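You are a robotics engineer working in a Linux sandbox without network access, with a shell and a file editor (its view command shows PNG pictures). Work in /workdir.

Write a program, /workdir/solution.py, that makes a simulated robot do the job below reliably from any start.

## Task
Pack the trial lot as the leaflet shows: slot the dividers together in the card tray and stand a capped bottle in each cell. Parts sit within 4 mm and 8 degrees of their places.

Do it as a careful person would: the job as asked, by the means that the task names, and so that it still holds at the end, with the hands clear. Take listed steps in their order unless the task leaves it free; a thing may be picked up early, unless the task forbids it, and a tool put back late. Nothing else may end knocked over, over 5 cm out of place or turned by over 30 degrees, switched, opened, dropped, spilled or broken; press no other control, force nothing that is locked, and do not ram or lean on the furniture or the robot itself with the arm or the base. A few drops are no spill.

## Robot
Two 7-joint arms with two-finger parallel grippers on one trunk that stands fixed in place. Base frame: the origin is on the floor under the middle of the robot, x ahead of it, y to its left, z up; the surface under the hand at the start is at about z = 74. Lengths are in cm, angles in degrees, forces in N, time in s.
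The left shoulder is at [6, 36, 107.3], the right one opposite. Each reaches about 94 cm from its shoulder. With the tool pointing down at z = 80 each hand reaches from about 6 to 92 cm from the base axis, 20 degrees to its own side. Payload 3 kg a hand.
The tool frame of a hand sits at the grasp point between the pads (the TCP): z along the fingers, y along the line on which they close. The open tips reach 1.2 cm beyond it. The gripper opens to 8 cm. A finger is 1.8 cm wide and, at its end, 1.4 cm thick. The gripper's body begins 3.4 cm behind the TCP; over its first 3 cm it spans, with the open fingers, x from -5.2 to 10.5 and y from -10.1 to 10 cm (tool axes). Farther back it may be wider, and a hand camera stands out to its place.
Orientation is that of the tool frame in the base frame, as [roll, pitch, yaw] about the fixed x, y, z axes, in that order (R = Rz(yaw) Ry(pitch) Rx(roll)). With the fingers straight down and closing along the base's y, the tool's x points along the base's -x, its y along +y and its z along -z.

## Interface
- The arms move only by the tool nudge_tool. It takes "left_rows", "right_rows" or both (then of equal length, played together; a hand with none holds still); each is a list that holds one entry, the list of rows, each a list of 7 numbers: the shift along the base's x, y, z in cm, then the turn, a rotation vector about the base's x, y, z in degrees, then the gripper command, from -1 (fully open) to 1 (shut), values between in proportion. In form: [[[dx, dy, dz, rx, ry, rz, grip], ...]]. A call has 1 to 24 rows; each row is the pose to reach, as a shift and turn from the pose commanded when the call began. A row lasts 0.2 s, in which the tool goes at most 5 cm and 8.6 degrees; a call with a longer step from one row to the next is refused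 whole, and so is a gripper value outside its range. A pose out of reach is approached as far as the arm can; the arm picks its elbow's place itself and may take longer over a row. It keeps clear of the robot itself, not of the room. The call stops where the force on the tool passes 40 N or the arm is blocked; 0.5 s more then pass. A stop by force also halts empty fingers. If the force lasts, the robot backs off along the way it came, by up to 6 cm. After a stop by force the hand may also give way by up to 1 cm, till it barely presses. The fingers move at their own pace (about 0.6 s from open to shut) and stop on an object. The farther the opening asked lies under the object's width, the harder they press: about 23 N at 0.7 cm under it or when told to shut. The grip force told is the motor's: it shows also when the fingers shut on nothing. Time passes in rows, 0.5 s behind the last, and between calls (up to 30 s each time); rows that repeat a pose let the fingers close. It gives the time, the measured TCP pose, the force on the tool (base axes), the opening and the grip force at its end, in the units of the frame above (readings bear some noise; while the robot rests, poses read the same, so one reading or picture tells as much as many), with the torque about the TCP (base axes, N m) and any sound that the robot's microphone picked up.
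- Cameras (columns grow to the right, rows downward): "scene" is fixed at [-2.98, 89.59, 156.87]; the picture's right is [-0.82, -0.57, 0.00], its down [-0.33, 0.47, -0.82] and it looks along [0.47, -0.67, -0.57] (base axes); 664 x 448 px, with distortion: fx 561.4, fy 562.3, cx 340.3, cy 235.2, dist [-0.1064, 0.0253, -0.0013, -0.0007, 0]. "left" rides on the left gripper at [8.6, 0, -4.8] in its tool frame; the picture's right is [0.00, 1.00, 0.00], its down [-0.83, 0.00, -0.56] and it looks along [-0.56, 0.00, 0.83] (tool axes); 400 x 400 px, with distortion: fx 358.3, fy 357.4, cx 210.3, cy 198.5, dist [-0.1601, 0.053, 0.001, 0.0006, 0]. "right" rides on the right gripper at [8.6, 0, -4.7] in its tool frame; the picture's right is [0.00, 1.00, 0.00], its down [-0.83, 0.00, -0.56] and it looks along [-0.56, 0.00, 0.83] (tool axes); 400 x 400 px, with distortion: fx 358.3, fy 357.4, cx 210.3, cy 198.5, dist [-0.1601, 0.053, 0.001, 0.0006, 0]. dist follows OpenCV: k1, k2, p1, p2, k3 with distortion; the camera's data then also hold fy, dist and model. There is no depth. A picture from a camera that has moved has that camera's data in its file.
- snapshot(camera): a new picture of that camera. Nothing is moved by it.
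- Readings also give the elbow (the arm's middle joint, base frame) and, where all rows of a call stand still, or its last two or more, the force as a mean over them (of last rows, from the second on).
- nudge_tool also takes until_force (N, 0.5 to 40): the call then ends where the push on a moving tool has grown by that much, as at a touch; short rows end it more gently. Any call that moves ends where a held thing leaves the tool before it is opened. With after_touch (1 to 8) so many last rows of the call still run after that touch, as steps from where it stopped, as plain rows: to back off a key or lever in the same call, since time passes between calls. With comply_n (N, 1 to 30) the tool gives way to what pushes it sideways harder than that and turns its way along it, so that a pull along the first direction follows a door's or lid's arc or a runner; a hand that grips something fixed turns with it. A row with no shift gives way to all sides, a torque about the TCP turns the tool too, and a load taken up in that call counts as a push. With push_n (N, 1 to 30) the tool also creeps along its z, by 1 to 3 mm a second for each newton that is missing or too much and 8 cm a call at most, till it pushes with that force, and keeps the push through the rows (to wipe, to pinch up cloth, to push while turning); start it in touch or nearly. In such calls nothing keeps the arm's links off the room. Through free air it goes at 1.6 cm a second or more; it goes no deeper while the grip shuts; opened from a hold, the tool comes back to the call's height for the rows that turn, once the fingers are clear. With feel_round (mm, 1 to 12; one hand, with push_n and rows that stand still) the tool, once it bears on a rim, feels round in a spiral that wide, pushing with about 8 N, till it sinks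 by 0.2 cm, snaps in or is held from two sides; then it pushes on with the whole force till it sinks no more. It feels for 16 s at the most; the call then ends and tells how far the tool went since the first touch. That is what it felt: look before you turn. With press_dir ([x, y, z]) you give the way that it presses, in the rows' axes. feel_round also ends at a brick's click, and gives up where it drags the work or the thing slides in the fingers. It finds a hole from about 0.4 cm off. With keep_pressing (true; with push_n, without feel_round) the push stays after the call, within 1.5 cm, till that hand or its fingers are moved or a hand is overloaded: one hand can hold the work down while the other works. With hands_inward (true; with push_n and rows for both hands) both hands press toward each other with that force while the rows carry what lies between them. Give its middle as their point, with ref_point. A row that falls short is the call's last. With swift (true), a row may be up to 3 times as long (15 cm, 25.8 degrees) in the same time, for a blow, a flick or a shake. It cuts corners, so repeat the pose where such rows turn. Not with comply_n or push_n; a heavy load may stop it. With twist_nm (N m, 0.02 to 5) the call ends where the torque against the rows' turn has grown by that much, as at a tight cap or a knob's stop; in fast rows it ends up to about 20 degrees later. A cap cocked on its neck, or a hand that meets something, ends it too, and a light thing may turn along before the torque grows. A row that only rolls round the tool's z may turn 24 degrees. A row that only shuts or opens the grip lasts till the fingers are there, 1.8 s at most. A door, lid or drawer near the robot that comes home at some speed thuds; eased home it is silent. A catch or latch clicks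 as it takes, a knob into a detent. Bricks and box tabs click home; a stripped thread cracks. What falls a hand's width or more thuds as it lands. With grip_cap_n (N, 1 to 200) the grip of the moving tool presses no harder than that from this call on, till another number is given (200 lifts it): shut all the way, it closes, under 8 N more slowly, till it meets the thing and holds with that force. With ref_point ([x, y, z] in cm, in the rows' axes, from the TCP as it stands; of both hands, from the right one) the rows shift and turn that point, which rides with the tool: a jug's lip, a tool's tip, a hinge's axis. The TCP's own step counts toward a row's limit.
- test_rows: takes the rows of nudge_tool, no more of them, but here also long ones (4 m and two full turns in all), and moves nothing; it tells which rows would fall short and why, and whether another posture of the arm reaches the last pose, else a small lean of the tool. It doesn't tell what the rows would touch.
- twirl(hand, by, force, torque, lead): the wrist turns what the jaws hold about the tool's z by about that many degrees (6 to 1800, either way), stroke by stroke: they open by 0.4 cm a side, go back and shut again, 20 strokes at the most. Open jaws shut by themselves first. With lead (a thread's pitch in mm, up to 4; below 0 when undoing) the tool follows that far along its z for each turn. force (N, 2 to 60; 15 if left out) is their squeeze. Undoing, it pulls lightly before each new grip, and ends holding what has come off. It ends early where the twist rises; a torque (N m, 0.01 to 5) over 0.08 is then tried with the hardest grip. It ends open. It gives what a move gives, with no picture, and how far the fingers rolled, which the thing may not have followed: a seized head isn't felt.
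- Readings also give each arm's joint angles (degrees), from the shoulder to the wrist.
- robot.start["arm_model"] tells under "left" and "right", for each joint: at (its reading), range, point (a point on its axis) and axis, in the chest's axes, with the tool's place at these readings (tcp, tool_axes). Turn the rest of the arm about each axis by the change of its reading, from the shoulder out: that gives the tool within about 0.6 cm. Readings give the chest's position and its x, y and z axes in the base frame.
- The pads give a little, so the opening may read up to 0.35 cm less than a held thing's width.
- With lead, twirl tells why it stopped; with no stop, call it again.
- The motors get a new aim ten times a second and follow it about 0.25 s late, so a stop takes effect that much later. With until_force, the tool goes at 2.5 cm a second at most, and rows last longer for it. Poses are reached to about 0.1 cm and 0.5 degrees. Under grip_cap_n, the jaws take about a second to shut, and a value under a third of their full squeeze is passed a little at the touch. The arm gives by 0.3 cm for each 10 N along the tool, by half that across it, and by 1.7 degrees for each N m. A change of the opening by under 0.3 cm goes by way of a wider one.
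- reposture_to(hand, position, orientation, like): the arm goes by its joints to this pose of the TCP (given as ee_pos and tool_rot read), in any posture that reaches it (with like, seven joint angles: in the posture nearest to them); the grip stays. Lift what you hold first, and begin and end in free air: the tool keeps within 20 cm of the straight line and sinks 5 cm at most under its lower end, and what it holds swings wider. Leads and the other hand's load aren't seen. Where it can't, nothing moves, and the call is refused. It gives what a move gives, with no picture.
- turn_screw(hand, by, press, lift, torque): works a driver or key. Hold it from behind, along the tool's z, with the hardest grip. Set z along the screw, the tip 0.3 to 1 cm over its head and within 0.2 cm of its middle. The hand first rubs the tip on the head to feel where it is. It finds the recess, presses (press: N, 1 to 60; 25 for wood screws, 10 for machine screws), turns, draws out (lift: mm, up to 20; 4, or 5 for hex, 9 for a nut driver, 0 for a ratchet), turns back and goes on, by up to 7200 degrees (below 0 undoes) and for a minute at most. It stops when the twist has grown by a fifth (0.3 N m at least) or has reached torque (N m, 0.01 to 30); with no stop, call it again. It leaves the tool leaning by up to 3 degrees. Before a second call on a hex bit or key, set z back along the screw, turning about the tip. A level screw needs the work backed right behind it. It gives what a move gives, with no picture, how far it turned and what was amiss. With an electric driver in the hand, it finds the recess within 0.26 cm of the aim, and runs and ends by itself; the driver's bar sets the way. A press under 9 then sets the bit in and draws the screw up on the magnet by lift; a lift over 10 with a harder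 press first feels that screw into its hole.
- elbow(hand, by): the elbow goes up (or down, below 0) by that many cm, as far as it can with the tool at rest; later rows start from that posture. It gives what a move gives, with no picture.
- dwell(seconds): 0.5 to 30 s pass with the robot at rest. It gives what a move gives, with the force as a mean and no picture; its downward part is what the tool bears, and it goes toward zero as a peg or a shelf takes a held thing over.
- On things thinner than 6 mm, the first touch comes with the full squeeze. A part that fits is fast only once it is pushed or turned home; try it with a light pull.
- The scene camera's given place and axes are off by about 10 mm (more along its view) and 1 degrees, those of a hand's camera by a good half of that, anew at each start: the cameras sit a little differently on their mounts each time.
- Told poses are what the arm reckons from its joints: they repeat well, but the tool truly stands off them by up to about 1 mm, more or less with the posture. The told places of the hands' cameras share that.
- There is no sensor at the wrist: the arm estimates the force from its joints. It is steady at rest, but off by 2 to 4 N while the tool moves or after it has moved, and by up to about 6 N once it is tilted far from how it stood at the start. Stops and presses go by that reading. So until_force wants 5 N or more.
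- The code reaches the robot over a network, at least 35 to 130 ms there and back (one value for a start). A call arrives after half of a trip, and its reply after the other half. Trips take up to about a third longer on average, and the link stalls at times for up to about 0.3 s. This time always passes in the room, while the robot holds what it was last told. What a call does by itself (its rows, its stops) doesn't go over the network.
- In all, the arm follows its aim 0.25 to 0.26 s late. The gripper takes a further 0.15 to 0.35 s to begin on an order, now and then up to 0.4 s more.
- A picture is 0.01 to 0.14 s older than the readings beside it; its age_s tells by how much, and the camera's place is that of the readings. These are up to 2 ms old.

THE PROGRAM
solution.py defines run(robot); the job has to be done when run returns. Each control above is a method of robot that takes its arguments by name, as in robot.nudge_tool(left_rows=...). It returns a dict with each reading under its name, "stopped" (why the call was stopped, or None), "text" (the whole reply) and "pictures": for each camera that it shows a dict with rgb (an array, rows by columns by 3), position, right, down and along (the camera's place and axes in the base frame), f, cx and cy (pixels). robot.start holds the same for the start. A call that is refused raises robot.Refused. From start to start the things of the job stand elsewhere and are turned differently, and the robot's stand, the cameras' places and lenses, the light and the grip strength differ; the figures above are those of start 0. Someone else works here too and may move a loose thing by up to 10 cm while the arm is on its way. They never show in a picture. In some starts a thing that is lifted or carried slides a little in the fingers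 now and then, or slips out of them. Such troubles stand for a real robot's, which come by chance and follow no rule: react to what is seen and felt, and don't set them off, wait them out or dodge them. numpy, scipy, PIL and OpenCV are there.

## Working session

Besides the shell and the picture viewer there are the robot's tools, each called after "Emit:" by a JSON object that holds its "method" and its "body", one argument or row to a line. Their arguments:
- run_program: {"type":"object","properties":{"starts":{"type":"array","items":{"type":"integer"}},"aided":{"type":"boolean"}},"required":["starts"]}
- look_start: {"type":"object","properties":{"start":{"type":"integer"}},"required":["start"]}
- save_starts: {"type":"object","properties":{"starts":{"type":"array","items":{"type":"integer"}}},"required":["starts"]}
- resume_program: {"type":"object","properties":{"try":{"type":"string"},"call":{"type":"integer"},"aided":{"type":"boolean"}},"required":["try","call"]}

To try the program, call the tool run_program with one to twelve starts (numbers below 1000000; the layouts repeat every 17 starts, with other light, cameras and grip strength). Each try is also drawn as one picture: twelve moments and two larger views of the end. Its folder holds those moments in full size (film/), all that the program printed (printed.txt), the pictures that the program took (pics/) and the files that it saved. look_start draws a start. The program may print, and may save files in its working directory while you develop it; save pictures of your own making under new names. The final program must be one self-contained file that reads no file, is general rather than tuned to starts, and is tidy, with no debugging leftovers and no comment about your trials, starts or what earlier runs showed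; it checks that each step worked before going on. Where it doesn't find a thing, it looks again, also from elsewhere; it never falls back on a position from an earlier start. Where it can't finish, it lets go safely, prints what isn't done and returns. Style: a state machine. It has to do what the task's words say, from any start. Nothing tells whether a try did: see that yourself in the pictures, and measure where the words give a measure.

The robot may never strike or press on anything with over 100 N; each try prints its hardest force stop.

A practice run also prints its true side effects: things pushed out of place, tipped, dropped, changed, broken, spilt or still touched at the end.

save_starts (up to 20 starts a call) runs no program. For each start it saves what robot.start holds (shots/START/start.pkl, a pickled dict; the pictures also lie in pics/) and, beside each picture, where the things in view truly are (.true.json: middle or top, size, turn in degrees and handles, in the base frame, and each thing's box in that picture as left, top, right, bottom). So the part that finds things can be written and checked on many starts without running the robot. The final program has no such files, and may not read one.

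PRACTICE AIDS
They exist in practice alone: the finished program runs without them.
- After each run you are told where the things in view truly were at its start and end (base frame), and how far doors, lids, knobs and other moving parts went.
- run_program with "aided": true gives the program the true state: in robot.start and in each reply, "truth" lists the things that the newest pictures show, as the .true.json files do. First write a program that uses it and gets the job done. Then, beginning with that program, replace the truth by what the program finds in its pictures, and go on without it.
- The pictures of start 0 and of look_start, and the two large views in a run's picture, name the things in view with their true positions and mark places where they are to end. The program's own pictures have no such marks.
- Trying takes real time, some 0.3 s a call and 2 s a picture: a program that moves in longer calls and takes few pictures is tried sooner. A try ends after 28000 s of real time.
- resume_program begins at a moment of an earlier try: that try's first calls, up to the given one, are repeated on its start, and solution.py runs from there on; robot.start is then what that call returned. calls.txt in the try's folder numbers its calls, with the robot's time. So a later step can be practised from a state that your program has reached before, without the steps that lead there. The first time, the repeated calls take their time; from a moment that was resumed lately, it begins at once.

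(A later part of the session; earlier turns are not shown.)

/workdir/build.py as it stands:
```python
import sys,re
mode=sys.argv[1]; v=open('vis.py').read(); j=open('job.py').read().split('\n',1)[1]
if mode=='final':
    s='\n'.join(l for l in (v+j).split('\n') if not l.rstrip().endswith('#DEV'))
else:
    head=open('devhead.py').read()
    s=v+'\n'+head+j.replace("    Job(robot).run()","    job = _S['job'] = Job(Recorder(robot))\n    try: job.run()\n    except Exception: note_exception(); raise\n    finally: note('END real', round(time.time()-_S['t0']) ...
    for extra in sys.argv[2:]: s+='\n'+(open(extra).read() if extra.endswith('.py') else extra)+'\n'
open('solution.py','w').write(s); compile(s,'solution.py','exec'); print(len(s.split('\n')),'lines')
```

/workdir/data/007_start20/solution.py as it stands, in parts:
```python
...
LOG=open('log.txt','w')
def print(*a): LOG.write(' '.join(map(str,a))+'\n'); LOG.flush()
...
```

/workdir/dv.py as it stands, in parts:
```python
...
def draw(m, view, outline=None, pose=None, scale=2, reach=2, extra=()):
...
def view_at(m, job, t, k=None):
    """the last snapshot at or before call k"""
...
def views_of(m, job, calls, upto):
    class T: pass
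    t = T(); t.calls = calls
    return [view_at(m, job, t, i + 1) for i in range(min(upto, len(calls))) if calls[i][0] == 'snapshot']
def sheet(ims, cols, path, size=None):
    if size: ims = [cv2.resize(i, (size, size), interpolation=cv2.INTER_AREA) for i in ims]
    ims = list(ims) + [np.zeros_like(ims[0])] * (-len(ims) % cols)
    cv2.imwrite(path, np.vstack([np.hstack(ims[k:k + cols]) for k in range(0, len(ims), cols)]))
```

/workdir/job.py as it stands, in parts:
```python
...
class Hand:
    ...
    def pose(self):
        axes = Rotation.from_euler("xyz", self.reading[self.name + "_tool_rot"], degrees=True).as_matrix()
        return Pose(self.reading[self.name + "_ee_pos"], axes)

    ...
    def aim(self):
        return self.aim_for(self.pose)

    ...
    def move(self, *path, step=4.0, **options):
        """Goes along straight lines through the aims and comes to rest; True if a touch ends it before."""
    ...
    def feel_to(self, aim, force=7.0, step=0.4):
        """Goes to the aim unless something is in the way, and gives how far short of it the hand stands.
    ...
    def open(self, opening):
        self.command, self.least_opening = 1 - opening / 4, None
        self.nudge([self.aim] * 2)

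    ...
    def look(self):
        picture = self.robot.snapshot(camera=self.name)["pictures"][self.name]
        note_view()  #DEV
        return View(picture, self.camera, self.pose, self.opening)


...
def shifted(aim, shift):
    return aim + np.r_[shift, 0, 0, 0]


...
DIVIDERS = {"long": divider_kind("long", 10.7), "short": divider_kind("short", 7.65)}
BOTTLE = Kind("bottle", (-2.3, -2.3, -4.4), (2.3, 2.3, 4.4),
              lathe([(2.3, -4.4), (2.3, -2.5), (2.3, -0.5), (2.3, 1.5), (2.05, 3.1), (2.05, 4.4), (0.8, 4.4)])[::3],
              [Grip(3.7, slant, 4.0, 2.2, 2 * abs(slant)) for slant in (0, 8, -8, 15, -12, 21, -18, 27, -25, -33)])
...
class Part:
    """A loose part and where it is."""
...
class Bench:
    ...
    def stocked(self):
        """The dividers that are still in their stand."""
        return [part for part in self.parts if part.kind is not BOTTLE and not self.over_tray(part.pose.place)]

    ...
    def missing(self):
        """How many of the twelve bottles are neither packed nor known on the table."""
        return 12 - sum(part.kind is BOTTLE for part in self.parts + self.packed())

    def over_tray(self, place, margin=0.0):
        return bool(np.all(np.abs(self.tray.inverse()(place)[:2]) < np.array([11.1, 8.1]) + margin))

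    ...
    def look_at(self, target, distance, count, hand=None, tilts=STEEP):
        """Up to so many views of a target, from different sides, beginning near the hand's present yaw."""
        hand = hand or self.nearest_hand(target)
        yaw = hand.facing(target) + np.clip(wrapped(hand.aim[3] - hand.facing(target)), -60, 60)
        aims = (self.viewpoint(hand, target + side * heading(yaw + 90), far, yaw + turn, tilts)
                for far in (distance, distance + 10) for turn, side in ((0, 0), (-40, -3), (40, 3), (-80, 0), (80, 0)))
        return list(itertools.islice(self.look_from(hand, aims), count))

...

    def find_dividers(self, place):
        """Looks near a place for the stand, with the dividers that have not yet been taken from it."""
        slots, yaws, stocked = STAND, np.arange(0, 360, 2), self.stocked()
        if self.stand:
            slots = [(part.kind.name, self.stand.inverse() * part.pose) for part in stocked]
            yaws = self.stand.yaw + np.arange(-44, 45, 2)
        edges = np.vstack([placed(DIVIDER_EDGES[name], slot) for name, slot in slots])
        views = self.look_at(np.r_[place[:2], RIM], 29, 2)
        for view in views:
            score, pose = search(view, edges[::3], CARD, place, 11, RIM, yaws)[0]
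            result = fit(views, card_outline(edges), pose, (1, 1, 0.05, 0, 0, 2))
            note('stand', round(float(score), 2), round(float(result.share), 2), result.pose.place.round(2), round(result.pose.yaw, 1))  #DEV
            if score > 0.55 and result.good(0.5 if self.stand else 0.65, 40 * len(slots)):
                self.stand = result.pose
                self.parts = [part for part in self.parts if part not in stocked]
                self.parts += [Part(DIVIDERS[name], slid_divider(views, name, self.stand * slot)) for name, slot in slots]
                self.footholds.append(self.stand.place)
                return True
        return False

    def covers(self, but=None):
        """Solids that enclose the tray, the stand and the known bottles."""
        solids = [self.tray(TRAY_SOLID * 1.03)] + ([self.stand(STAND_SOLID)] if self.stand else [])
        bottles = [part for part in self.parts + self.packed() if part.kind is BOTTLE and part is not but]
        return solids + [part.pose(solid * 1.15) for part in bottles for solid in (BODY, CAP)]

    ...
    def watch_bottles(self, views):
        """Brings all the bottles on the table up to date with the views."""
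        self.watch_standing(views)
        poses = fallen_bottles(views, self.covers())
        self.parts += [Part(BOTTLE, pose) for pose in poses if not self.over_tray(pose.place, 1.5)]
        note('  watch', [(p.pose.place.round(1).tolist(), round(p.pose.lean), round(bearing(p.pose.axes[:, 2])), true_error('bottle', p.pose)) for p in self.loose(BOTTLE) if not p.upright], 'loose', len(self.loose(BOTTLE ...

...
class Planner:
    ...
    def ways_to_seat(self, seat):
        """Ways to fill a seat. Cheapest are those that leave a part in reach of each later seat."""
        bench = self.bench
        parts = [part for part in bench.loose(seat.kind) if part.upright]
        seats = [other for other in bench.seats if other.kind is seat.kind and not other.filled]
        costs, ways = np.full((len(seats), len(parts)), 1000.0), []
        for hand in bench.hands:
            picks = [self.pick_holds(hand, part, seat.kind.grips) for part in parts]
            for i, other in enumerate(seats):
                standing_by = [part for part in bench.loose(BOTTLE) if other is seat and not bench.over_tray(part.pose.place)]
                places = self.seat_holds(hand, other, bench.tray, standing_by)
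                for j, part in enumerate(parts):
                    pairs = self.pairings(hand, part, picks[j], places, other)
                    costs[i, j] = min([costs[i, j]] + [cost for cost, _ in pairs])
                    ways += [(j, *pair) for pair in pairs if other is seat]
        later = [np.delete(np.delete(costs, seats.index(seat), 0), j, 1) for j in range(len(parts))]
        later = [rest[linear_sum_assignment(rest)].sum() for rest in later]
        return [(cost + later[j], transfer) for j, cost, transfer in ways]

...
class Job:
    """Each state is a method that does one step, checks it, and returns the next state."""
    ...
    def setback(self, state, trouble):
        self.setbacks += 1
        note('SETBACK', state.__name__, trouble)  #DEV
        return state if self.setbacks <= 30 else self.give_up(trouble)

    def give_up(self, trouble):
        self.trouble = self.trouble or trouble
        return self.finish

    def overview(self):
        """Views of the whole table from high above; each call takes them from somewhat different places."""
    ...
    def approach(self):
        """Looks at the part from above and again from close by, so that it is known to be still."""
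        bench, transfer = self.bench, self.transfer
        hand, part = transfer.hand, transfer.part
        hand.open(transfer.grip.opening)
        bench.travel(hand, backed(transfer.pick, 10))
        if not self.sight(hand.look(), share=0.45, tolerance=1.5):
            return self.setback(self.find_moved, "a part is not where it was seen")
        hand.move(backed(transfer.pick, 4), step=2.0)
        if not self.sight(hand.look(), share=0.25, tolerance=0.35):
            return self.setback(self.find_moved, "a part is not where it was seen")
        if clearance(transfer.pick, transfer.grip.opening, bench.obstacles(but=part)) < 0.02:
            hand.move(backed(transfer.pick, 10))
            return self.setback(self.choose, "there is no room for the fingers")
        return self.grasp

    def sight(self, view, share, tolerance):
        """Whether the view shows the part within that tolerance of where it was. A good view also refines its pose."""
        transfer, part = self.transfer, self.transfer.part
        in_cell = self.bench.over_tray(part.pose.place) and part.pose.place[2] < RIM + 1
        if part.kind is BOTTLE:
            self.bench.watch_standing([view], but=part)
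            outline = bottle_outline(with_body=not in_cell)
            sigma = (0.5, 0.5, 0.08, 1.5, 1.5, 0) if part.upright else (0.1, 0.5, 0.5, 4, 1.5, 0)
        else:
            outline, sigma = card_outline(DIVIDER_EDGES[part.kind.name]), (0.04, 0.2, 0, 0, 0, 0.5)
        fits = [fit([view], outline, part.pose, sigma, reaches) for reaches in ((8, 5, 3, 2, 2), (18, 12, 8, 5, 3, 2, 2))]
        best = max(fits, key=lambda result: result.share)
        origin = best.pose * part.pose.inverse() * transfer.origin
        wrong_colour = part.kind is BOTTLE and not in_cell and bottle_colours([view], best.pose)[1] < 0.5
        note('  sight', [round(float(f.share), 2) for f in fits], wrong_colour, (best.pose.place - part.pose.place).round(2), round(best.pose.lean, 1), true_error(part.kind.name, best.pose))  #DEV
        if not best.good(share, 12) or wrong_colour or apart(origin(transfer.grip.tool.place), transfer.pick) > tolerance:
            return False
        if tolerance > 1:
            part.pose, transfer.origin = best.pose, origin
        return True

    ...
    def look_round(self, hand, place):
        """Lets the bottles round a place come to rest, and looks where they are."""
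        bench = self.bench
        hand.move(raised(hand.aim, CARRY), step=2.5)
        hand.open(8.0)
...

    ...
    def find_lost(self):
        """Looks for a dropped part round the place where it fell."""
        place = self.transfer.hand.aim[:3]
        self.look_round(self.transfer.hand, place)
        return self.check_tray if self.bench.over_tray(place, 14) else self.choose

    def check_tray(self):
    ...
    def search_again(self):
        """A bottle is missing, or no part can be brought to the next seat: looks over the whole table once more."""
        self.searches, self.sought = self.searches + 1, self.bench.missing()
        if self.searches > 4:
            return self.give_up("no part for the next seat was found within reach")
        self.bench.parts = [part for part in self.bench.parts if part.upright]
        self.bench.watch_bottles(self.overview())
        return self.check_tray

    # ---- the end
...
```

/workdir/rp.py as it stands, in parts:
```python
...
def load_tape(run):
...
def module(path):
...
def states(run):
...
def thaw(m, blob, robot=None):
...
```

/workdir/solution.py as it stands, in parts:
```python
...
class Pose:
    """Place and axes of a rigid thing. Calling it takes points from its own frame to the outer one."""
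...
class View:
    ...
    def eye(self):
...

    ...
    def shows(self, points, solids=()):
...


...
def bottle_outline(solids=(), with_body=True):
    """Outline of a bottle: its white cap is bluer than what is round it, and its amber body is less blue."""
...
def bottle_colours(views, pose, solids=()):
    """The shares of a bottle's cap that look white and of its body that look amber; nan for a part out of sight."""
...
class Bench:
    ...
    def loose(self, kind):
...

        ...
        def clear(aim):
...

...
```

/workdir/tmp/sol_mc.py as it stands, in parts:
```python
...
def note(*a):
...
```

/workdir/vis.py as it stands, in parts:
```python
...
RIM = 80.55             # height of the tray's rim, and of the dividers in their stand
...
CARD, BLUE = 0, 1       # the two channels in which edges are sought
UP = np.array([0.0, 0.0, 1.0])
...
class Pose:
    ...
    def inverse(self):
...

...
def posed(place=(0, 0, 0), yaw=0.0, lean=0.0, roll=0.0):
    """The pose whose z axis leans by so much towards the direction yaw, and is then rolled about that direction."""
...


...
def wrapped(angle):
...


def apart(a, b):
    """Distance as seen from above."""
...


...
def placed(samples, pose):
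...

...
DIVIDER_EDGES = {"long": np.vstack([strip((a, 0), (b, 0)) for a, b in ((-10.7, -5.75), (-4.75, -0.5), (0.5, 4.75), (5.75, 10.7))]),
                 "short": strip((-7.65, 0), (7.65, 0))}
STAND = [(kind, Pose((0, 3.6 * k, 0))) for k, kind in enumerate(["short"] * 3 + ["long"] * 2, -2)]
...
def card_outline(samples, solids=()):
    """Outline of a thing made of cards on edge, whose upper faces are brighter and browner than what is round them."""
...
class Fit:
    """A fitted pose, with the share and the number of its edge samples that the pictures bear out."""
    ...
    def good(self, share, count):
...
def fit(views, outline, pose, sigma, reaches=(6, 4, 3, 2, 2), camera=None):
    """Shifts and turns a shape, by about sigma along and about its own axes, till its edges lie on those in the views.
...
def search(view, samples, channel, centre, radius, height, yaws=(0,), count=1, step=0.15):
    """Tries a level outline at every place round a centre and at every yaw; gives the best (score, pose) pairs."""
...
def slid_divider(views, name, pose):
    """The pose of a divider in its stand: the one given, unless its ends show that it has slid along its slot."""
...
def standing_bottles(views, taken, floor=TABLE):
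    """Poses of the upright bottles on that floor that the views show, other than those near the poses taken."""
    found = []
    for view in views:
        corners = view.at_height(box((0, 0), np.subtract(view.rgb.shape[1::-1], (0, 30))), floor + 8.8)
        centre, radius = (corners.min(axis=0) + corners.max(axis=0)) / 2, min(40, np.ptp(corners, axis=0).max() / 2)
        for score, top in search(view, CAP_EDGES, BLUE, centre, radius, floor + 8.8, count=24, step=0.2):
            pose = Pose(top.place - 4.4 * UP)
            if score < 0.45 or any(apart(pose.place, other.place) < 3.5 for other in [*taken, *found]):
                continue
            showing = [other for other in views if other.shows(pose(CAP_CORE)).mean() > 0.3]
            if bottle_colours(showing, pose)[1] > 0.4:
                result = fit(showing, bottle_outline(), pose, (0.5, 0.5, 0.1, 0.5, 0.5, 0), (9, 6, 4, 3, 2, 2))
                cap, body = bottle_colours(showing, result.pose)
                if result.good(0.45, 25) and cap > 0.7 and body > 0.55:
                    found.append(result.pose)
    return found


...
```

```bash
cd /workdir && awk '($1>=549 && $1<=600) || ($1>=722 && $1<=900)' runs/016_start5/log.txt | grep -v ' pic \|STATE' | grep -v 'sitting' | cut -c1-200 | head -50; grep leaflet runs/016_start5/log.txt; ls runs/016_start5/ runs/016_start5/film
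```

```text
 549.1 INJECT drop [3.  3.7 0. ] [-1.   0.2  0. ]
 549.1 SETBACK find_lost parts keep slipping from the fingers
 564.0   fallen [27.5  8.  76.3] 89 0.21 42 [1.   0.97]
 564.0   fallen [28.3  7.9 76.4] 90 0.26 30 [1. 1.]
 564.0   watch [] loose 7 packed 4
 570.5 fit_tray 0.91 1275 [-0.26 -0.03] 0.33 <err [-0.09  0.06 -0.  ] -0.1>
 570.5   watch [] loose 7 packed 5
 570.5 PLAN 9 left bottle seat [0.  0.  3.7] [42.0, -8.4, 82.1, -71.6, -0.1, -0.1] [59.5, 13.7, 82.7, -49.1, -0.0, 0.0]
 576.5   sight [0.97, 0.97] False [-0.03  0.02  0.  ] 0.2 <err [-0.15  0.13 -0.05] tilt 0>
 578.3   sight [0.85, 0.85] False [-0.01  0.04  0.05] 0.2 <err [-0.16  0.17  0.01] tilt 0>
 582.8   gripped 3.97 [-0.04 -0.03 -0.01  0.06 -0.05  0.21]
 585.4   hold [0.85, 0.85] [-0.08 -0.09  0.14] 0.2 <err [-0.12  0.12  0.05] tilt 0>
 588.9   hold [0.79, 0.79] [0. 0. 0.] 0.0 <err [-0.24  0.09  0.14] tilt 1>
 588.9 fit_tray 0.83 370 [-0.07  0.07] -0.16 <err [-0.16 -0.01 -0.  ] -0.2>
 590.5   entry [ 0.06  0.    8.01  0.32  0.06 -0.2 ] <err [-0.23  0.05  0.11] tilt 1>
 595.6     TEXT left [ 59.5  13.6  82.7 -49.4   0.2   0.3] [-0.6, 0.8, 2.5] 3.97 ["stopped in row 22 (left hand): the force on the tool changed by as much as was asked; the commanded pose now lies on 
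 595.6   lowered 0.28 [-0.04 -0.05  0.12 -0.18 -0.04  0.3 ]
 598.9 fit_tray 0.84 384 [ 0.02 -0.04] 0.02 <err [-0.12  0.01 -0.  ] -0.2>
 722.2 INJECT drop [-4.3 -7.2  0. ] [0. 0. 0.]
 722.2 SETBACK find_lost parts keep slipping from the fingers
 736.7   fallen [78.9  5.3 76.2] 90 0.89 293 [0.87 1.  ]
 736.7   watch [([78.9, 5.3, 76.2], 90, -44, '<err [ 0.11 -0.03 -0.22] tilt 90>')] loose 3 packed 9
 750.6 fit_tray 0.92 1095 [-0.12  0.07] 0.24 <err [-0.06  0.06 -0.  ] 0.0>
 750.6   watch [([78.9, 5.3, 76.2], 90, -44, '<err [ 0.11 -0.03 -0.22] tilt 90>')] loose 3 packed 9
 756.1 PLAN 14 right bottle seat [0.  0.  3.7] [49.6, -16.6, 82.1, 41.0, 0.0, -0.2] [53.9, 8.8, 82.7, 41.0, -0.0, 0.0]
 761.5   sight [1.0, 1.0] False [ 0.06 -0.16  0.02] 0.2 <err [-0.   -0.09 -0.  ] tilt 0>
 763.4   sight [0.99, 0.99] False [-0.01 -0.01  0.03] 0.3 <err [-0.01 -0.09  0.03] tilt 0>
 767.9   gripped 4.02 [ 0.03 -0.02  0.07 -0.11 -0.03 -0.37]
 770.5   hold [0.73, 0.6] [ 0.1  -0.07 -0.11] 0.8 <err [ 0.07 -0.09 -0.06] tilt 0>
 774.0   hold [0.57, 0.59] [ 0.01 -0.    0.03] 0.0 <err [ 0.08 -0.06 -0.11] tilt 1>
 774.0 fit_tray 0.84 223 [-0.13 -0.13] -0.04 <err [ 0.06 -0.08 -0.  ] -0.0>
 775.5   entry [-0.05 -0.01  8.05  0.23 -0.28  0.1 ] <err [ 0.06 -0.08 -0.15] tilt 1>
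 780.6     TEXT right [53.8  8.7 82.8 40.7 -1.   0.1] [-0.7, 0.9, 2.9] 4.02 ["stopped in row 23 (right hand): the force on the tool changed by as much as was asked; the commanded pose now lies on the 
 780.6   lowered 0.07 [-0.    0.01 -0.08 -0.27 -0.18  0.1 ]
 783.9 fit_tray 0.83 245 [-0.  0.] 0.03 <err [ 0.06 -0.08 -0.  ] 0.0>
 783.9 PLAN 15 right bottle seat [0.  0.  3.7] [48.9, -36.8, 82.1, 18.5, 0.1, -0.2] [53.6, 3.5, 82.7, 41.0, -0.0, 0.0]
 789.7   sight [0.99, 0.99] False [ 0.02  0.   -0.04] 0.2 <err [ 0.01 -0.04 -0.01] tilt 0>
 791.8   sight [0.0, 0.09] True [ 0.07 -0.46  0.  ] 0.4 <err [-4.62  4.   -0.01] tilt 0>
 791.8 SETBACK find_moved a part is not where it was seen
 808.3   watch [([78.9, 5.3, 76.2], 90, -44, '<err [ 0.11 -0.03 -0.22] tilt 90>')] loose 2 packed 10
 808.3 PLAN 15 right bottle seat [0.  0.  3.7] [53.6, -41.4, 82.1, 18.5, -0.1, 0.0] [53.6, 3.5, 82.7, 41.0, -0.0, 0.0]
 813.0   sight [1.0, 1.0] False [-0.04 -0.   -0.02] 0.2 <err [-0.05 -0.08 -0.06] tilt 0>
 815.0   sight [0.85, 0.85] False [ 0.01 -0.01  0.05] 0.4 <err [-0.04 -0.09 -0.01] tilt 0>
 819.6   gripped 4.02 [ 0.02 -0.05  0.   -0.2  -0.09  0.01]
 822.2   hold [1.0, 0.77] [-0.16 -0.04  0.2 ] 0.4 <err [-0.19 -0.13  0.11] tilt 0>
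 827.0   hold [0.76, 0.76] [-0.   -0.   -0.01] 0.0 <err [-0.05 -0.11  0.1 ] tilt 0>
 827.0 fit_tray 0.81 232 [0.01 0.04] -0.16 <err [ 0.03 -0.07 -0.  ] -0.2>
 828.5   entry [ 0.04  0.06  7.95  0.06  0.04 -0.  ] <err [-0.07 -0.15  0.15] tilt 0>
 833.6     TEXT right [53.7  3.7 82.6 41.   0.4  0.1] [-1.1, 0.8, 1.5] 4.02 ["stopped in row 22 (right hand): the force on the tool changed by as much as was asked; the commanded pose now lies on the 
 833.6   lowered 0.27 [-0.02  0.04  0.12  0.16  0.04  0.1 ]
  43.2 leaflet 798 [[81.0, -19.0, 74.0], [102.0, 27.9, 101.0]] heaps [[60.0, 6.0], [68.0, 37.0], [119.0, 16.0]]
 127.9 leaflet 798 [[82.1, -17.5, 74.0], [100.2, 25.9, 101.0]] bottles 12
runs/016_start5/:
calls.txt
film
film.png
log.txt
pics
printed.txt
solution.py
states.pkl
tape.pkl

runs/016_start5/film:
00_0s.png
01_35s.png
02_79s.png
03_125s.png
04_178s.png
05_247s.png
06_341s.png
07_474s.png
08_658s.png
09_774s.png
10_906s.png
11_1058s.png
```

View /workdir/runs/016_start5/film.png

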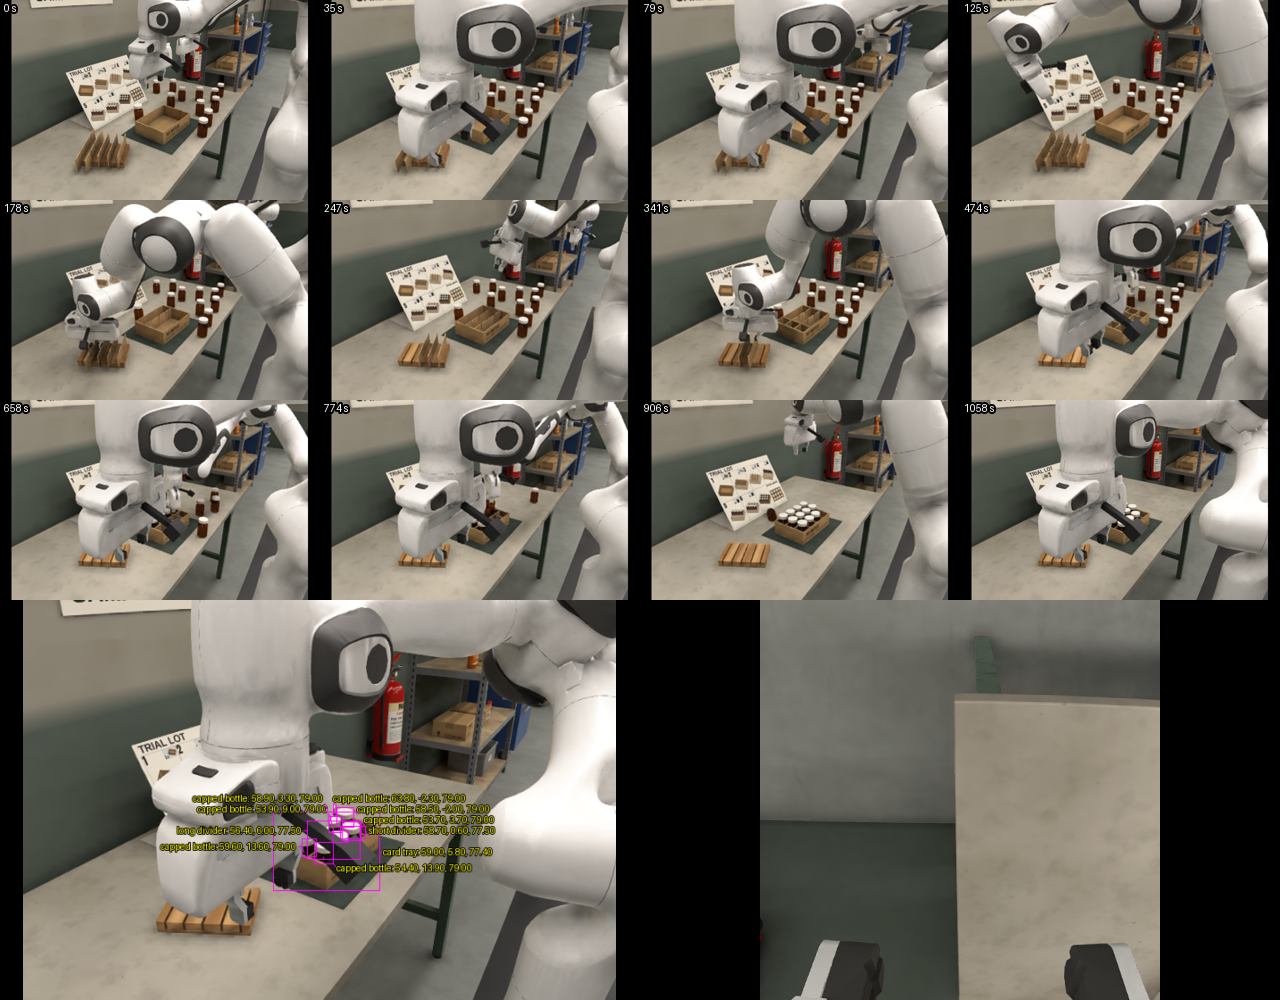

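```bash
cd /workdir && cp job.py tmp/job_v4.py && cp vis.py tmp/vis_v4.py && cat > tmp/presence_eval.py <<'E'
import sys,glob,re; sys.path.insert(0,'/workdir')
import rp, dv, numpy as np
m=rp.module('/workdir/solution.py'); m.note=lambda *a: None; R=[]
for d in sorted(glob.glob('/workdir/runs/01[3456]_start*')):
    run=d.split('/')[-1]; start,calls=rp.load_tape(run); S=rp.states(run); job=rp.thaw(m,S[-1][3])
    snaps=[i for i,c in enumerate(calls) if c[0]=='snapshot']; pic=0; done=set()
    class T: pass
    t=T(); t.calls=calls
    for l in open(d+'/log.txt'):
        w=l.split()
        if len(w)>2 and w[1]=='pic': pic=int(w[2])
        if len(w)>5 and w[1]=='stand' and pic not in done and float(w[2])>0.55 and float(w[3])>0.5:
            done.add(pic); idx=snaps[pic-2:pic]; views=[dv.view_at(m,job,t,i+1) for i in idx]
            truth=[c[2]['truth'] for c in calls[:idx[-1]+1] if isinstance(c[2],dict) and c[2].get('truth')][-1]
            stand=m.posed(list(map(float,re.search(r'\[([^\]]*)\]',l).group(1).split())),float(w[-1]))
            for name,slot in m.STAND:
                p=m.slid_divider(views,name,stand*slot)
                f=m.fit(views,m.card_outline(m.DIVIDER_EDGES[name]),p,(0,0.1,0,0,0,0.3),(3,2,2))
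                near=[q for q in truth if name+' divider' in q['name'] and m.apart(q['centre'],p.place)<2.2]
                R.append((bool(near),f.share,f.count,run,w[0],name,m.apart(near[0]['centre'],f.pose.place) if near else 0,m.apart(near[0]['centre'],p.place) if near else 0))
print('present',sum(r[0] for r in R)); [print('  ',round(r[1],2),round(r[2]),*r[3:6],round(r[6],2)) for r in sorted([r for r in R if r[0]],key=lambda r:r[1])[:10]]
print('absent',sum(not r[0] for r in R)); [print('  ',round(r[1],2),round(r[2]),*r[3:6]) for r in sorted([r for r in R if not r[0]],key=lambda r:-r[1])[:10]]
print(np.percentile([r[6:] for r in R if r[0]],[50,90,99,100],axis=0).round(2))
E
python3 build.py dev && time python3 tmp/presence_eval.py
```

```text
1714 lines
present 276
   0.65 147 015_start6 223.3 long 0.16
   0.65 107 015_start5 399.6 short 0.53
   0.71 117 015_start5 480.8 short 0.15
   0.73 120 015_start5 277.4 short 0.14
   0.76 124 016_start5 326.1 short 0.09
   0.76 125 015_start5 339.6 short 0.24
   0.81 167 015_start16 188.8 long 0.08
   0.84 138 015_start16 188.8 short 0.06
   0.86 141 015_start6 223.3 short 0.1
   0.86 142 016_start13 286.3 short 0.03
absent 74
   0.79 130 015_start5 339.6 short
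   0.53 55 015_start12 371.0 short
   0.45 56 015_start12 371.0 short
   0.4 50 016_start2 303.7 short
   0.34 56 015_start0 278.9 short
   0.33 55 015_start6 334.5 short
   0.33 54 015_start1 310.0 short
   0.33 54 015_start12 323.6 short
   0.33 54 015_start7 342.7 short
   0.33 54 016_start15 377.9 short
[[0.07 0.07]
 [0.12 0.12]
 [0.26 0.27]
 [0.53 0.53]]
real	0m10.312s
user	0m7.714s
sys	0m2.240s
```

```bash
cd /workdir && python3 - <<'E'
s=open('job.py').read()
def rep(a,b):
    global s
    assert s.count(a)==1,(a,s.count(a)); s=s.replace(a,b)
a=s.index('    def find_dividers'); b=s.index('    def covers')
s=s[:a]+'''    def find_stand(self, views, place):
        """Finds the stand near a place by the dividers that have not yet been taken from it."""
        slots = [(part.kind.name, self.stand.inverse() * part.pose) for part in self.stocked()] or STAND
        edges = np.vstack([placed(DIVIDER_EDGES[name], slot) for name, slot in slots])
        yaws = self.stand.yaw + np.arange(-44, 45, 2) if self.stand else np.arange(0, 360, 2)
        guesses = [self.stand] + [search(view, edges[::3], CARD, place, 11, RIM, yaws)[0][1] for view in views]
        fits = [fit(views, card_outline(edges), guess, (1, 1, 0.05, 0, 0, 2)) for guess in guesses if guess]
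        best = max(fits, key=lambda result: result.share - 0.03 * apart(result.pose.place, place), default=Fit(None))
        if best.pose: note('stand', 1.0, round(float(best.share), 2), best.pose.place.round(2), round(best.pose.yaw, 1))  #DEV
        if best.good(0.5 if self.stand else 0.65, 40 * len(slots)):
            self.stand = best.pose
            self.footholds.append(self.stand.place)

    def find_dividers(self, place):
        """Looks near a place for the stand, and sees which of its slots hold a divider; False if none does."""
        views = self.look_at(np.r_[place[:2], RIM], 29, 2)
        self.find_stand(views, place)
        if self.stand and views:
            self.parts = [part for part in self.parts if part not in self.stocked()]
            for name, slot in STAND:
                pose = slid_divider(views, name, self.stand * slot)
                if fit(views, card_outline(DIVIDER_EDGES[name]), pose, (0, 0.1, 0, 0, 0, 0.3), (3, 2, 2)).good(0.55, 60):
                    self.parts.append(Part(DIVIDERS[name], pose))
        note('  stocked', [part.kind.name for part in self.stocked()])  #DEV
        return bool(self.stocked())

'''+s[b:]
rep('''        if not self.sight(hand.look(), share=0.45, tolerance=1.5):
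            return self.setback(self.find_moved, "a part is not where it was seen")
''','''        share, tolerance = (0.7, 0.5) if part in bench.stocked() else (0.45, 1.5)       # dividers look much alike
        if not self.sight(hand.look(), share, tolerance, refine=True):
            return self.setback(self.find_moved, "a part is not where it was seen")
''')
rep('''    def sight(self, view, share, tolerance):
        """Whether the view shows the part within that tolerance of where it was. A good view also refines its pose."""''',
'''    def sight(self, view, share, tolerance, refine=False):
        """Whether the view shows the part within that tolerance of where it was; it may also refine the part's pose."""''')
rep("        if tolerance > 1:\n","        if refine:\n")
rep('''        """Looks for a dropped part round the place where it fell."""
        place = self.transfer.hand.aim[:3]
        self.look_round(self.transfer.hand, place)
        return self.check_tray if self.bench.over_tray(place, 14) else self.choose
''','''        """Looks for a dropped part round the place where it fell; a divider may have dropped back into its stand."""
        bench, hand = self.bench, self.transfer.hand
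        place = hand.aim[:3]
        self.look_round(hand, place)
        if self.transfer.part.kind is not BOTTLE:
            bench.find_dividers(bench.stand.place)
        return self.check_tray if bench.over_tray(place, 14) else self.choose
''')
rep('''        self.searches, self.sought = self.searches + 1, self.bench.missing()
        if self.searches > 4:
            return self.give_up("no part for the next seat was found within reach")
        self.bench.parts = [part for part in self.bench.parts if part.upright]
        self.bench.watch_bottles(self.overview())
        return self.check_tray
''','''        bench = self.bench
        self.searches, self.sought = self.searches + 1, bench.missing()
        if self.searches > 4:
            return self.give_up("no part for the next seat was found within reach")
        bench.parts = [part for part in bench.parts if part.upright]
        bench.watch_bottles(self.overview())
        if not all(seat.filled for seat in bench.seats if seat.kind is not BOTTLE):
            bench.find_dividers(bench.stand.place)
        return self.check_tray
''')
open('job.py','w').write(s)
E
python3 build.py dev; python3 - <<'E'
import glob,re,numpy as np
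D=[]
for d in sorted(glob.glob('/workdir/runs/01[0-6]_start*')):
    kind=None; k=0
    for l in open(d+'/log.txt'):
        w=l.split()
        if len(w)>4 and w[1]=='PLAN': kind=w[4]; k=0
        if len(w)>2 and w[1]=='sight' and kind in('long','short'):
            g=re.findall(r'\[([^\]]*)\]',l); sh=max(eval(g[0]+','))
            if k==0 and sh>0.5: D.append((round(np.hypot(*list(map(float,g[1].split()))[:2]),2),sh,d[-11:],w[0]))
            k+=1
print(len(D),sorted(D)[::-1][:10]); print(sorted(D,key=lambda x:x[1])[:8])
E
grep -c search_again runs/01[3-6]_start*/log.txt | tr '\n' ' '; awk '$1>=120 && $1<=232' runs/016_start4/log.txt | grep -v ' pic \|sitting\|slid' | cut -c1-200
```

```text
1727 lines
246 [(np.float64(0.95), 0.91, '/016_start8', '198.1'), (np.float64(0.93), 0.67, '/016_start8', '168.0'), (np.float64(0.86), 0.67, '/016_start8', '137.4'), (np.float64(0.4), 0.61, '/011_start9', '525.8'), (np.float64(0.21), 0.81, '/015_start6', '236.7'), (np.float64(0.18), 0.91, '/014_start5', '259.4'), (np.float64(0.16), 1.0, '/014_start7', '298.2'), (np.float64(0.15), 0.92, '/015_start5', '230.2'), (np.float64(0.15), 0.91, '/013_start6', '266.3'), (np.float64(0.13), 1.0, '/014_start7', '268.3')]
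[(np.float64(0.4), 0.61, '/011_start9', '525.8'), (np.float64(0.86), 0.67, '/016_start8', '137.4'), (np.float64(0.93), 0.67, '/016_start8', '168.0'), (np.float64(0.01), 0.69, '/011_start9', '666.8'), (np.float64(0.01), 0.7, '/011_start9', '395.9'), (np.float64(0.05), 0.72, '/011_start9', '277.4'), (np.float64(0.06), 0.78, '/015_start5', '445.8'), (np.float64(0.21), 0.81, '/015_start6', '236.7')]
runs/013_start10/log.txt:1 runs/013_start14/log.txt:0 runs/013_start15/log.txt:0 runs/013_start2/log.txt:1 runs/013_start3/log.txt:2 runs/013_start6/log.txt:0 runs/013_start8/log.txt:1 runs/013_start9/log.txt:0 runs/014_start10/log.txt:0 runs/014_start11/log.txt:0 runs/014_start12/log.txt:0 runs/014_start13/log.txt:0 runs/014_start15/log.txt:0 runs/014_start16/log.txt:0 runs/014_start4/log.txt:0 runs/014_start5/log.txt:0 runs/014_start6/log.txt:0 runs/014_start7/log.txt:0 runs/014_start8/log.txt:0 runs/014_start9/log.txt:0 runs/015_start0/log.txt:0 runs/015_start1/log.txt:1 runs/015_start12/log.txt:0 runs/015_start14/log.txt:1 runs/015_start16/log.txt:1 runs/015_start5/log.txt:7 runs/015_start6/log.txt:1 runs/015_start7/log.txt:1 runs/015_start8/log.txt:3 runs/015_start9/log.txt:1 runs/016_start10/log.txt:6 runs/016_start11/log.txt:0 runs/016_start13/log.txt:2 runs/016_start15/log.txt:1 runs/016_start2/log.txt:1 runs/016_start4/log.txt:6 runs/016_start5/log.txt:5 runs/016_start8/log.txt:0  127.6 stand 0.97 0.96 [41.35 29.28 80.65] -82.9
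 127.6   watch [] loose 11 packed 0
 127.6 leaflet 798 [[69.5, -21.8, 74.0], [89.1, 20.9, 101.0]] bottles 11
 168.4 STATE find_parts
 168.4   watch [] loose 11 packed 0
 168.4 leaflet 798 [[69.8, -21.9, 74.0], [89.0, 21.0, 101.0]] bottles 11
 168.4 STATE draw_near
 168.4 STATE choose
 168.4 STATE search_again
 218.4   watch [] loose 12 packed 0
 218.4 STATE check_tray
 231.0 fit_tray 0.9 622 [-0.14 -0.08] -0.02 <err [-0.01  0.04 -0.  ] 0.1>
 231.0   watch [] loose 12 packed 0
 231.0 STATE draw_near
 231.0 STATE choose
 231.0 PLAN 0 left long seat [ 0.   0.  -0.9] [48.5, 30.2, 79.7, -82.9, -0.0, 0.0] [54.0, -0.8, 79.4, -119.9, -0.0, 0.0]
 231.0 STATE approach
```

```bash
cd /workdir && awk '$1>=240 && $1<=530' runs/011_start9/log.txt | grep -v ' pic \|STATE\|sitting \[0\.[0-3]' | grep 'PLAN\|sight\|SETBACK\|INJECT\|sitting' | cut -c1-170 | head -30; python3 - <<'E'
import sys; sys.path.insert(0,'/workdir')
import rp, dv, numpy as np
m=rp.module('/workdir/solution.py'); m.note=lambda *a: None
S=rp.states('016_start4')
A=[s for s in S if s[2]=='choose']
j0=rp.thaw(m,A[0][3]); j1=rp.thaw(m,A[1][3])
p0=[p.pose.place for p in j0.bench.loose(m.BOTTLE)]
for p in j1.bench.loose(m.BOTTLE):
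    if min(m.apart(p.pose.place,q) for q in p0)>2: print('missed',p.pose.place)
print(np.round(p0,1).tolist())
E
```

```text
 251.1 SETBACK put_back a part does not go into its place
 271.7 PLAN 1 left long seat [ 0.   0.  -0.4] [69.3, 43.2, 80.2, -93.8, -0.0, 0.0] [54.7, 11.2, 79.9, -91.0, -0.0, 0.0]
 277.4   sight [0.72, 0.72] False [ 0.05 -0.    0.  ] 0.0 <err [0.17 1.22 0.02] 0.3>
 279.2   sight [0.59, 0.59] False [ 0.04 -0.    0.  ] 0.0 <err [0.21 1.22 0.02] 0.2>
 369.8 SETBACK put_back a part does not go into its place
 390.1 PLAN 1 left long seat [ 0.   0.  -0.4] [69.4, 43.2, 80.2, -93.7, -0.0, 0.0] [54.8, 10.7, 79.9, -90.6, -0.0, 0.0]
 395.9   sight [0.7, 0.7] False [ 0.01 -0.    0.  ] 0.0 <err [0.23 2.23 0.02] 0.2>
 397.8   sight [0.54, 0.54] False [ 0.01 -0.    0.  ] 0.0 <err [0.23 2.23 0.02] 0.2>
 488.4 SETBACK put_back a part does not go into its place
 520.2 PLAN 1 left long seat [ 0.   0.  -0.4] [69.5, 43.2, 80.2, -93.8, 15.0, 0.0] [54.8, 10.0, 79.9, -89.7, 15.0, 0.0]
 525.8   sight [0.61, 0.61] False [ 0.4  -0.03  0.  ] 0.0 <err [0.46 2.9  0.02] 0.2>
 527.5   sight [0.66, 0.66] False [-0.01  0.    0.  ] 0.0 <err [0.45 2.9  0.02] 0.2>
missed [ 40.7078664  -55.17771513  78.3854218 ]
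[[31.9, -12.4, 78.4], [54.9, -39.9, 78.4], [35.1, -43.9, 78.4], [33.8, -35.1, 78.4], [62.3, -32.1, 78.4], [63.8, -47.2, 78.4], [53.1, -27.6, 78.4], [53.8, -18.3, 78.6], [43.8, -25.1, 78.4], [34.1, -25.9, 78.4], [81.1, -32.7, 78.4]]
```

```bash
cd /workdir && cat > tmp/t12.py <<'E'
import sys; sys.path.insert(0,'/workdir')
import rp, dv, numpy as np, cv2
m=rp.module('/workdir/solution.py'); m.note=lambda *a: None
run='016_start4'; start,calls=rp.load_tape(run); S=rp.states(run)
A=[s for s in S if s[2]=='choose']; job=rp.thaw(m,A[0][3])
views=dv.views_of(m,job,calls,A[1][0]); pose=m.Pose((40.7,-55.2,78.4)); ims=[]
for k,v in enumerate(views):
    if v.shows(pose(m.CAP_CORE)).mean()>0.05:
        f=m.fit([v],m.bottle_outline(),pose,(0.5,0.5,0.1,0.5,0.5,0),(9,6,4,3,2,2))
        sc=m.search(v,m.CAP_EDGES,m.BLUE,pose.place,2,82.8,step=0.2)[0]
        print(k,v.eye.place.round(0),v.shows(pose(m.CAP_CORE)).mean().round(2),round(f.share,2),np.round(m.bottle_colours([v],pose),2),round(sc[0],2)); ims.append(dv.draw(m,v,m.bottle_outline(),f.pose,1))
dv.sheet(ims[:8],4,'tmp/a.png')
E
python3 tmp/t12.py
```

```text
6 [ 39. -48. 116.] 1.0 0.97 [ 1. nan] 1.0
34 [ 44. -53. 116.] 1.0 0.96 [ 1. nan] 1.0
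46 [ 35. -44. 116.] 1.0 1.0 [1.   0.92] 1.0
```

View /workdir/tmp/a.png

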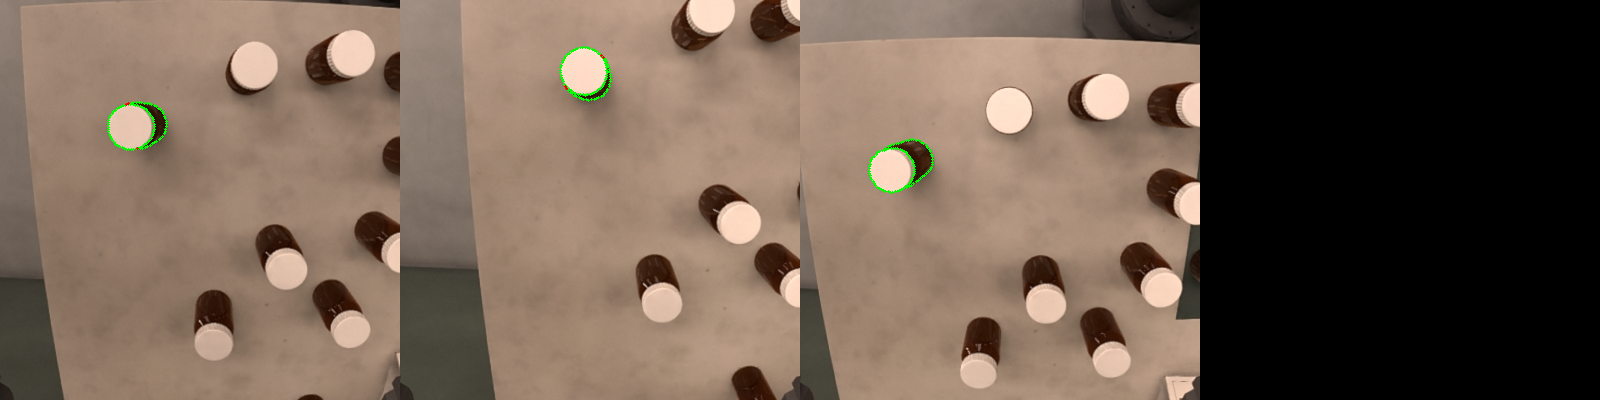

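```bash
cd /workdir && python3 - <<'E'
s=open('vis.py').read()
def rep(a,b):
    global s
    assert s.count(a)==1,(a,s.count(a)); s=s.replace(a,b)
rep('''            if bottle_colours(showing, pose)[1] > 0.4:
                result = fit(showing, bottle_outline(), pose, (0.5, 0.5, 0.1, 0.5, 0.5, 0), (9, 6, 4, 3, 2, 2))
                cap, body = bottle_colours(showing, result.pose)
                if result.good(0.45, 25) and cap > 0.7 and body > 0.55:
                    found.append(result.pose)
''','''            if bottle_colours(showing, pose)[1] < 0.4:
                continue
            result = fit(showing, bottle_outline(), pose, (0.5, 0.5, 0.1, 0.5, 0.5, 0), (9, 6, 4, 3, 2, 2))
            cap, body = bottle_colours(showing, result.pose)
            hidden = math.isnan(body) and result.good(0.9, 70)      # from straight above, the cap hides the body
            if result.good(0.45, 25) and cap > 0.7 and (body > 0.55 or hidden):
                if hidden: note('  from above', result.pose.place.round(1), round(float(result.share), 2), round(result.count))  #DEV
                found.append(result.pose)
''')
open('vis.py','w').write(s)
E
python3 build.py dev; cat > tmp/t13.py <<'E'
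import sys,glob,re,time; sys.path.insert(0,'/workdir')
import rp, dv, numpy as np, cv2
m=rp.module('/workdir/solution.py'); LOG=[]; m.note=lambda *a: LOG.append(a)
for run in sys.argv[1:]:
    start,calls=rp.load_tape(run); S=rp.states(run); job=rp.thaw(m,[s for s in S if s[2]=='choose'][0][3])
    class T: pass
    t=T(); t.calls=calls; good=bad=0; t0=time.time()
    for i,c in enumerate(calls):
        if c[0]!='snapshot': continue
        v=dv.view_at(m,job,t,i+1); LOG.clear(); m.standing_bottles([v],[])
        truth=[q for c in calls[max(0,i-6):i+6] if isinstance(c[2],dict) for q in c[2].get('truth') or [] if 'bottle' in q['name']]
        for a in LOG:
            if job.bench.over_tray(a[1]): continue
            d=min([np.linalg.norm(a[1]-q['centre']) for q in truth],default=99)
            if d<0.8: good+=1
            else: bad+=1; print(run,i,a[1:],round(d,1))
    print(run,'good',good,'bad',bad,round(time.time()-t0),flush=True)
E
(timeout 560 python3 tmp/t13.py 016_start4 016_start13 013_start3 014_start6 > tmp/o1.txt 2>&1 &) ; timeout 560 python3 tmp/t13.py 016_start15 015_start8 015_start16 013_start10; sleep 15; cat tmp/o1.txt
```

```text
1730 lines
016_start15 38 (array([ 63.6, -52.5,  78.4]), 0.99, 79) 8.4
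016_start15 good 12 bad 1 19
015_start8 good 14 bad 0 21
015_start16 good 6 bad 0 15
013_start10 good 9 bad 0 10
016_start4 good 25 bad 0 13
016_start13 26 (array([ 45.7, -30. ,  78.4]), 0.99, 94) 9.6
016_start13 344 (array([ 45.6, -29.9,  78.4]), 0.92, 88) 9.7
016_start13 558 (array([ 45.7, -29.9,  78.4]), 0.94, 91) 9.7
016_start13 good 13 bad 3 19
013_start3 good 4 bad 0 17
014_start6 good 12 bad 0 9
```

```bash
cd /workdir && grep -h 'PLAN.*bottle' runs/016_start13/log.txt | grep '\[45\.' | cut -c1-120; grep -h 'PLAN.*bottle' runs/016_start15/log.txt | grep '\[63\.., -52' | cut -c1-120
cat > tmp/inj_div.py <<'E'
# test only: drops dividers, shifts the believed stand, and ends after the dividers
_lift, _lower, _choose = Job.lift, Job.lower, Job.choose
_I = {}
def _rng(self):
    if not _I:
        r = _I['r'] = np.random.default_rng(int(np.asarray(self.robot.start['pictures']['left']['rgb'], int).sum()) % 100000 + 1)
        _I['lift'], _I['lower'], _I['stand'] = (int(k) for k in r.permutation(5)[:3])
    return _I['r']
def _let(hand):
    hand.open(1.5); raise Lost
def lift(self):
    t, r = self.transfer, _rng(self)
    if t.seat and self.bench.seats.index(t.seat) == _I['lift']:
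        _I['lift'] = -1; h = r.uniform(1.5, 9); note('INJECT lift drop', round(h, 1))
        t.hand.move(shifted(t.hand.aim, h * UP), step=1.5); _let(t.hand)
    return _lift(self)
def lower(self):
    t, r = self.transfer, _rng(self)
    if t.seat and self.bench.seats.index(t.seat) == _I['lower']:
        _I['lower'] = -1; h = r.uniform(2, 8); note('INJECT lower drop', round(h, 1))
        t.hand.move(shifted(t.place, 8 * UP), step=2); t.hand.feel_to(shifted(t.place, h * UP)); _let(t.hand)
    return _lower(self)
def choose(self):
    r, b = _rng(self), self.bench; n = sum(s.filled for s in b.seats)
    if n >= 5: return self.finish
    if n == _I['stand']:
        _I['stand'] = -1
        new = b.stand * posed((r.uniform(-1, 1), r.choice([-7.2, -3.6, 3.6, 7.2]) + r.uniform(-1, 1), 0), r.uniform(-6, 6)); change = new * b.stand.inverse()
        note('INJECT stand', (b.stand.inverse() * new).place.round(1), round(wrapped(new.yaw - b.stand.yaw)))
        for p in b.stocked(): p.pose = change * p.pose
        b.stand = new
    return _choose(self)
Job.lift, Job.lower, Job.choose = lift, lower, choose
E
python3 build.py dev tmp/inj_div.py
```

```text
1142.7 PLAN 16 right bottle seat [0.  0.  3.7] [45.6, -30.0, 82.1, 37.0, -0.1, -0.1] [36.3, -7.4, 82.7, 37.0, -0.0, 0.0]
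 571.9 PLAN 5 right bottle seat [0.  0.  3.7] [63.6, -52.5, 82.1, 22.3, 0.1, -0.1] [69.6, -18.0, 82.7, 44.8, -0.0, 0.0]
1765 lines
```

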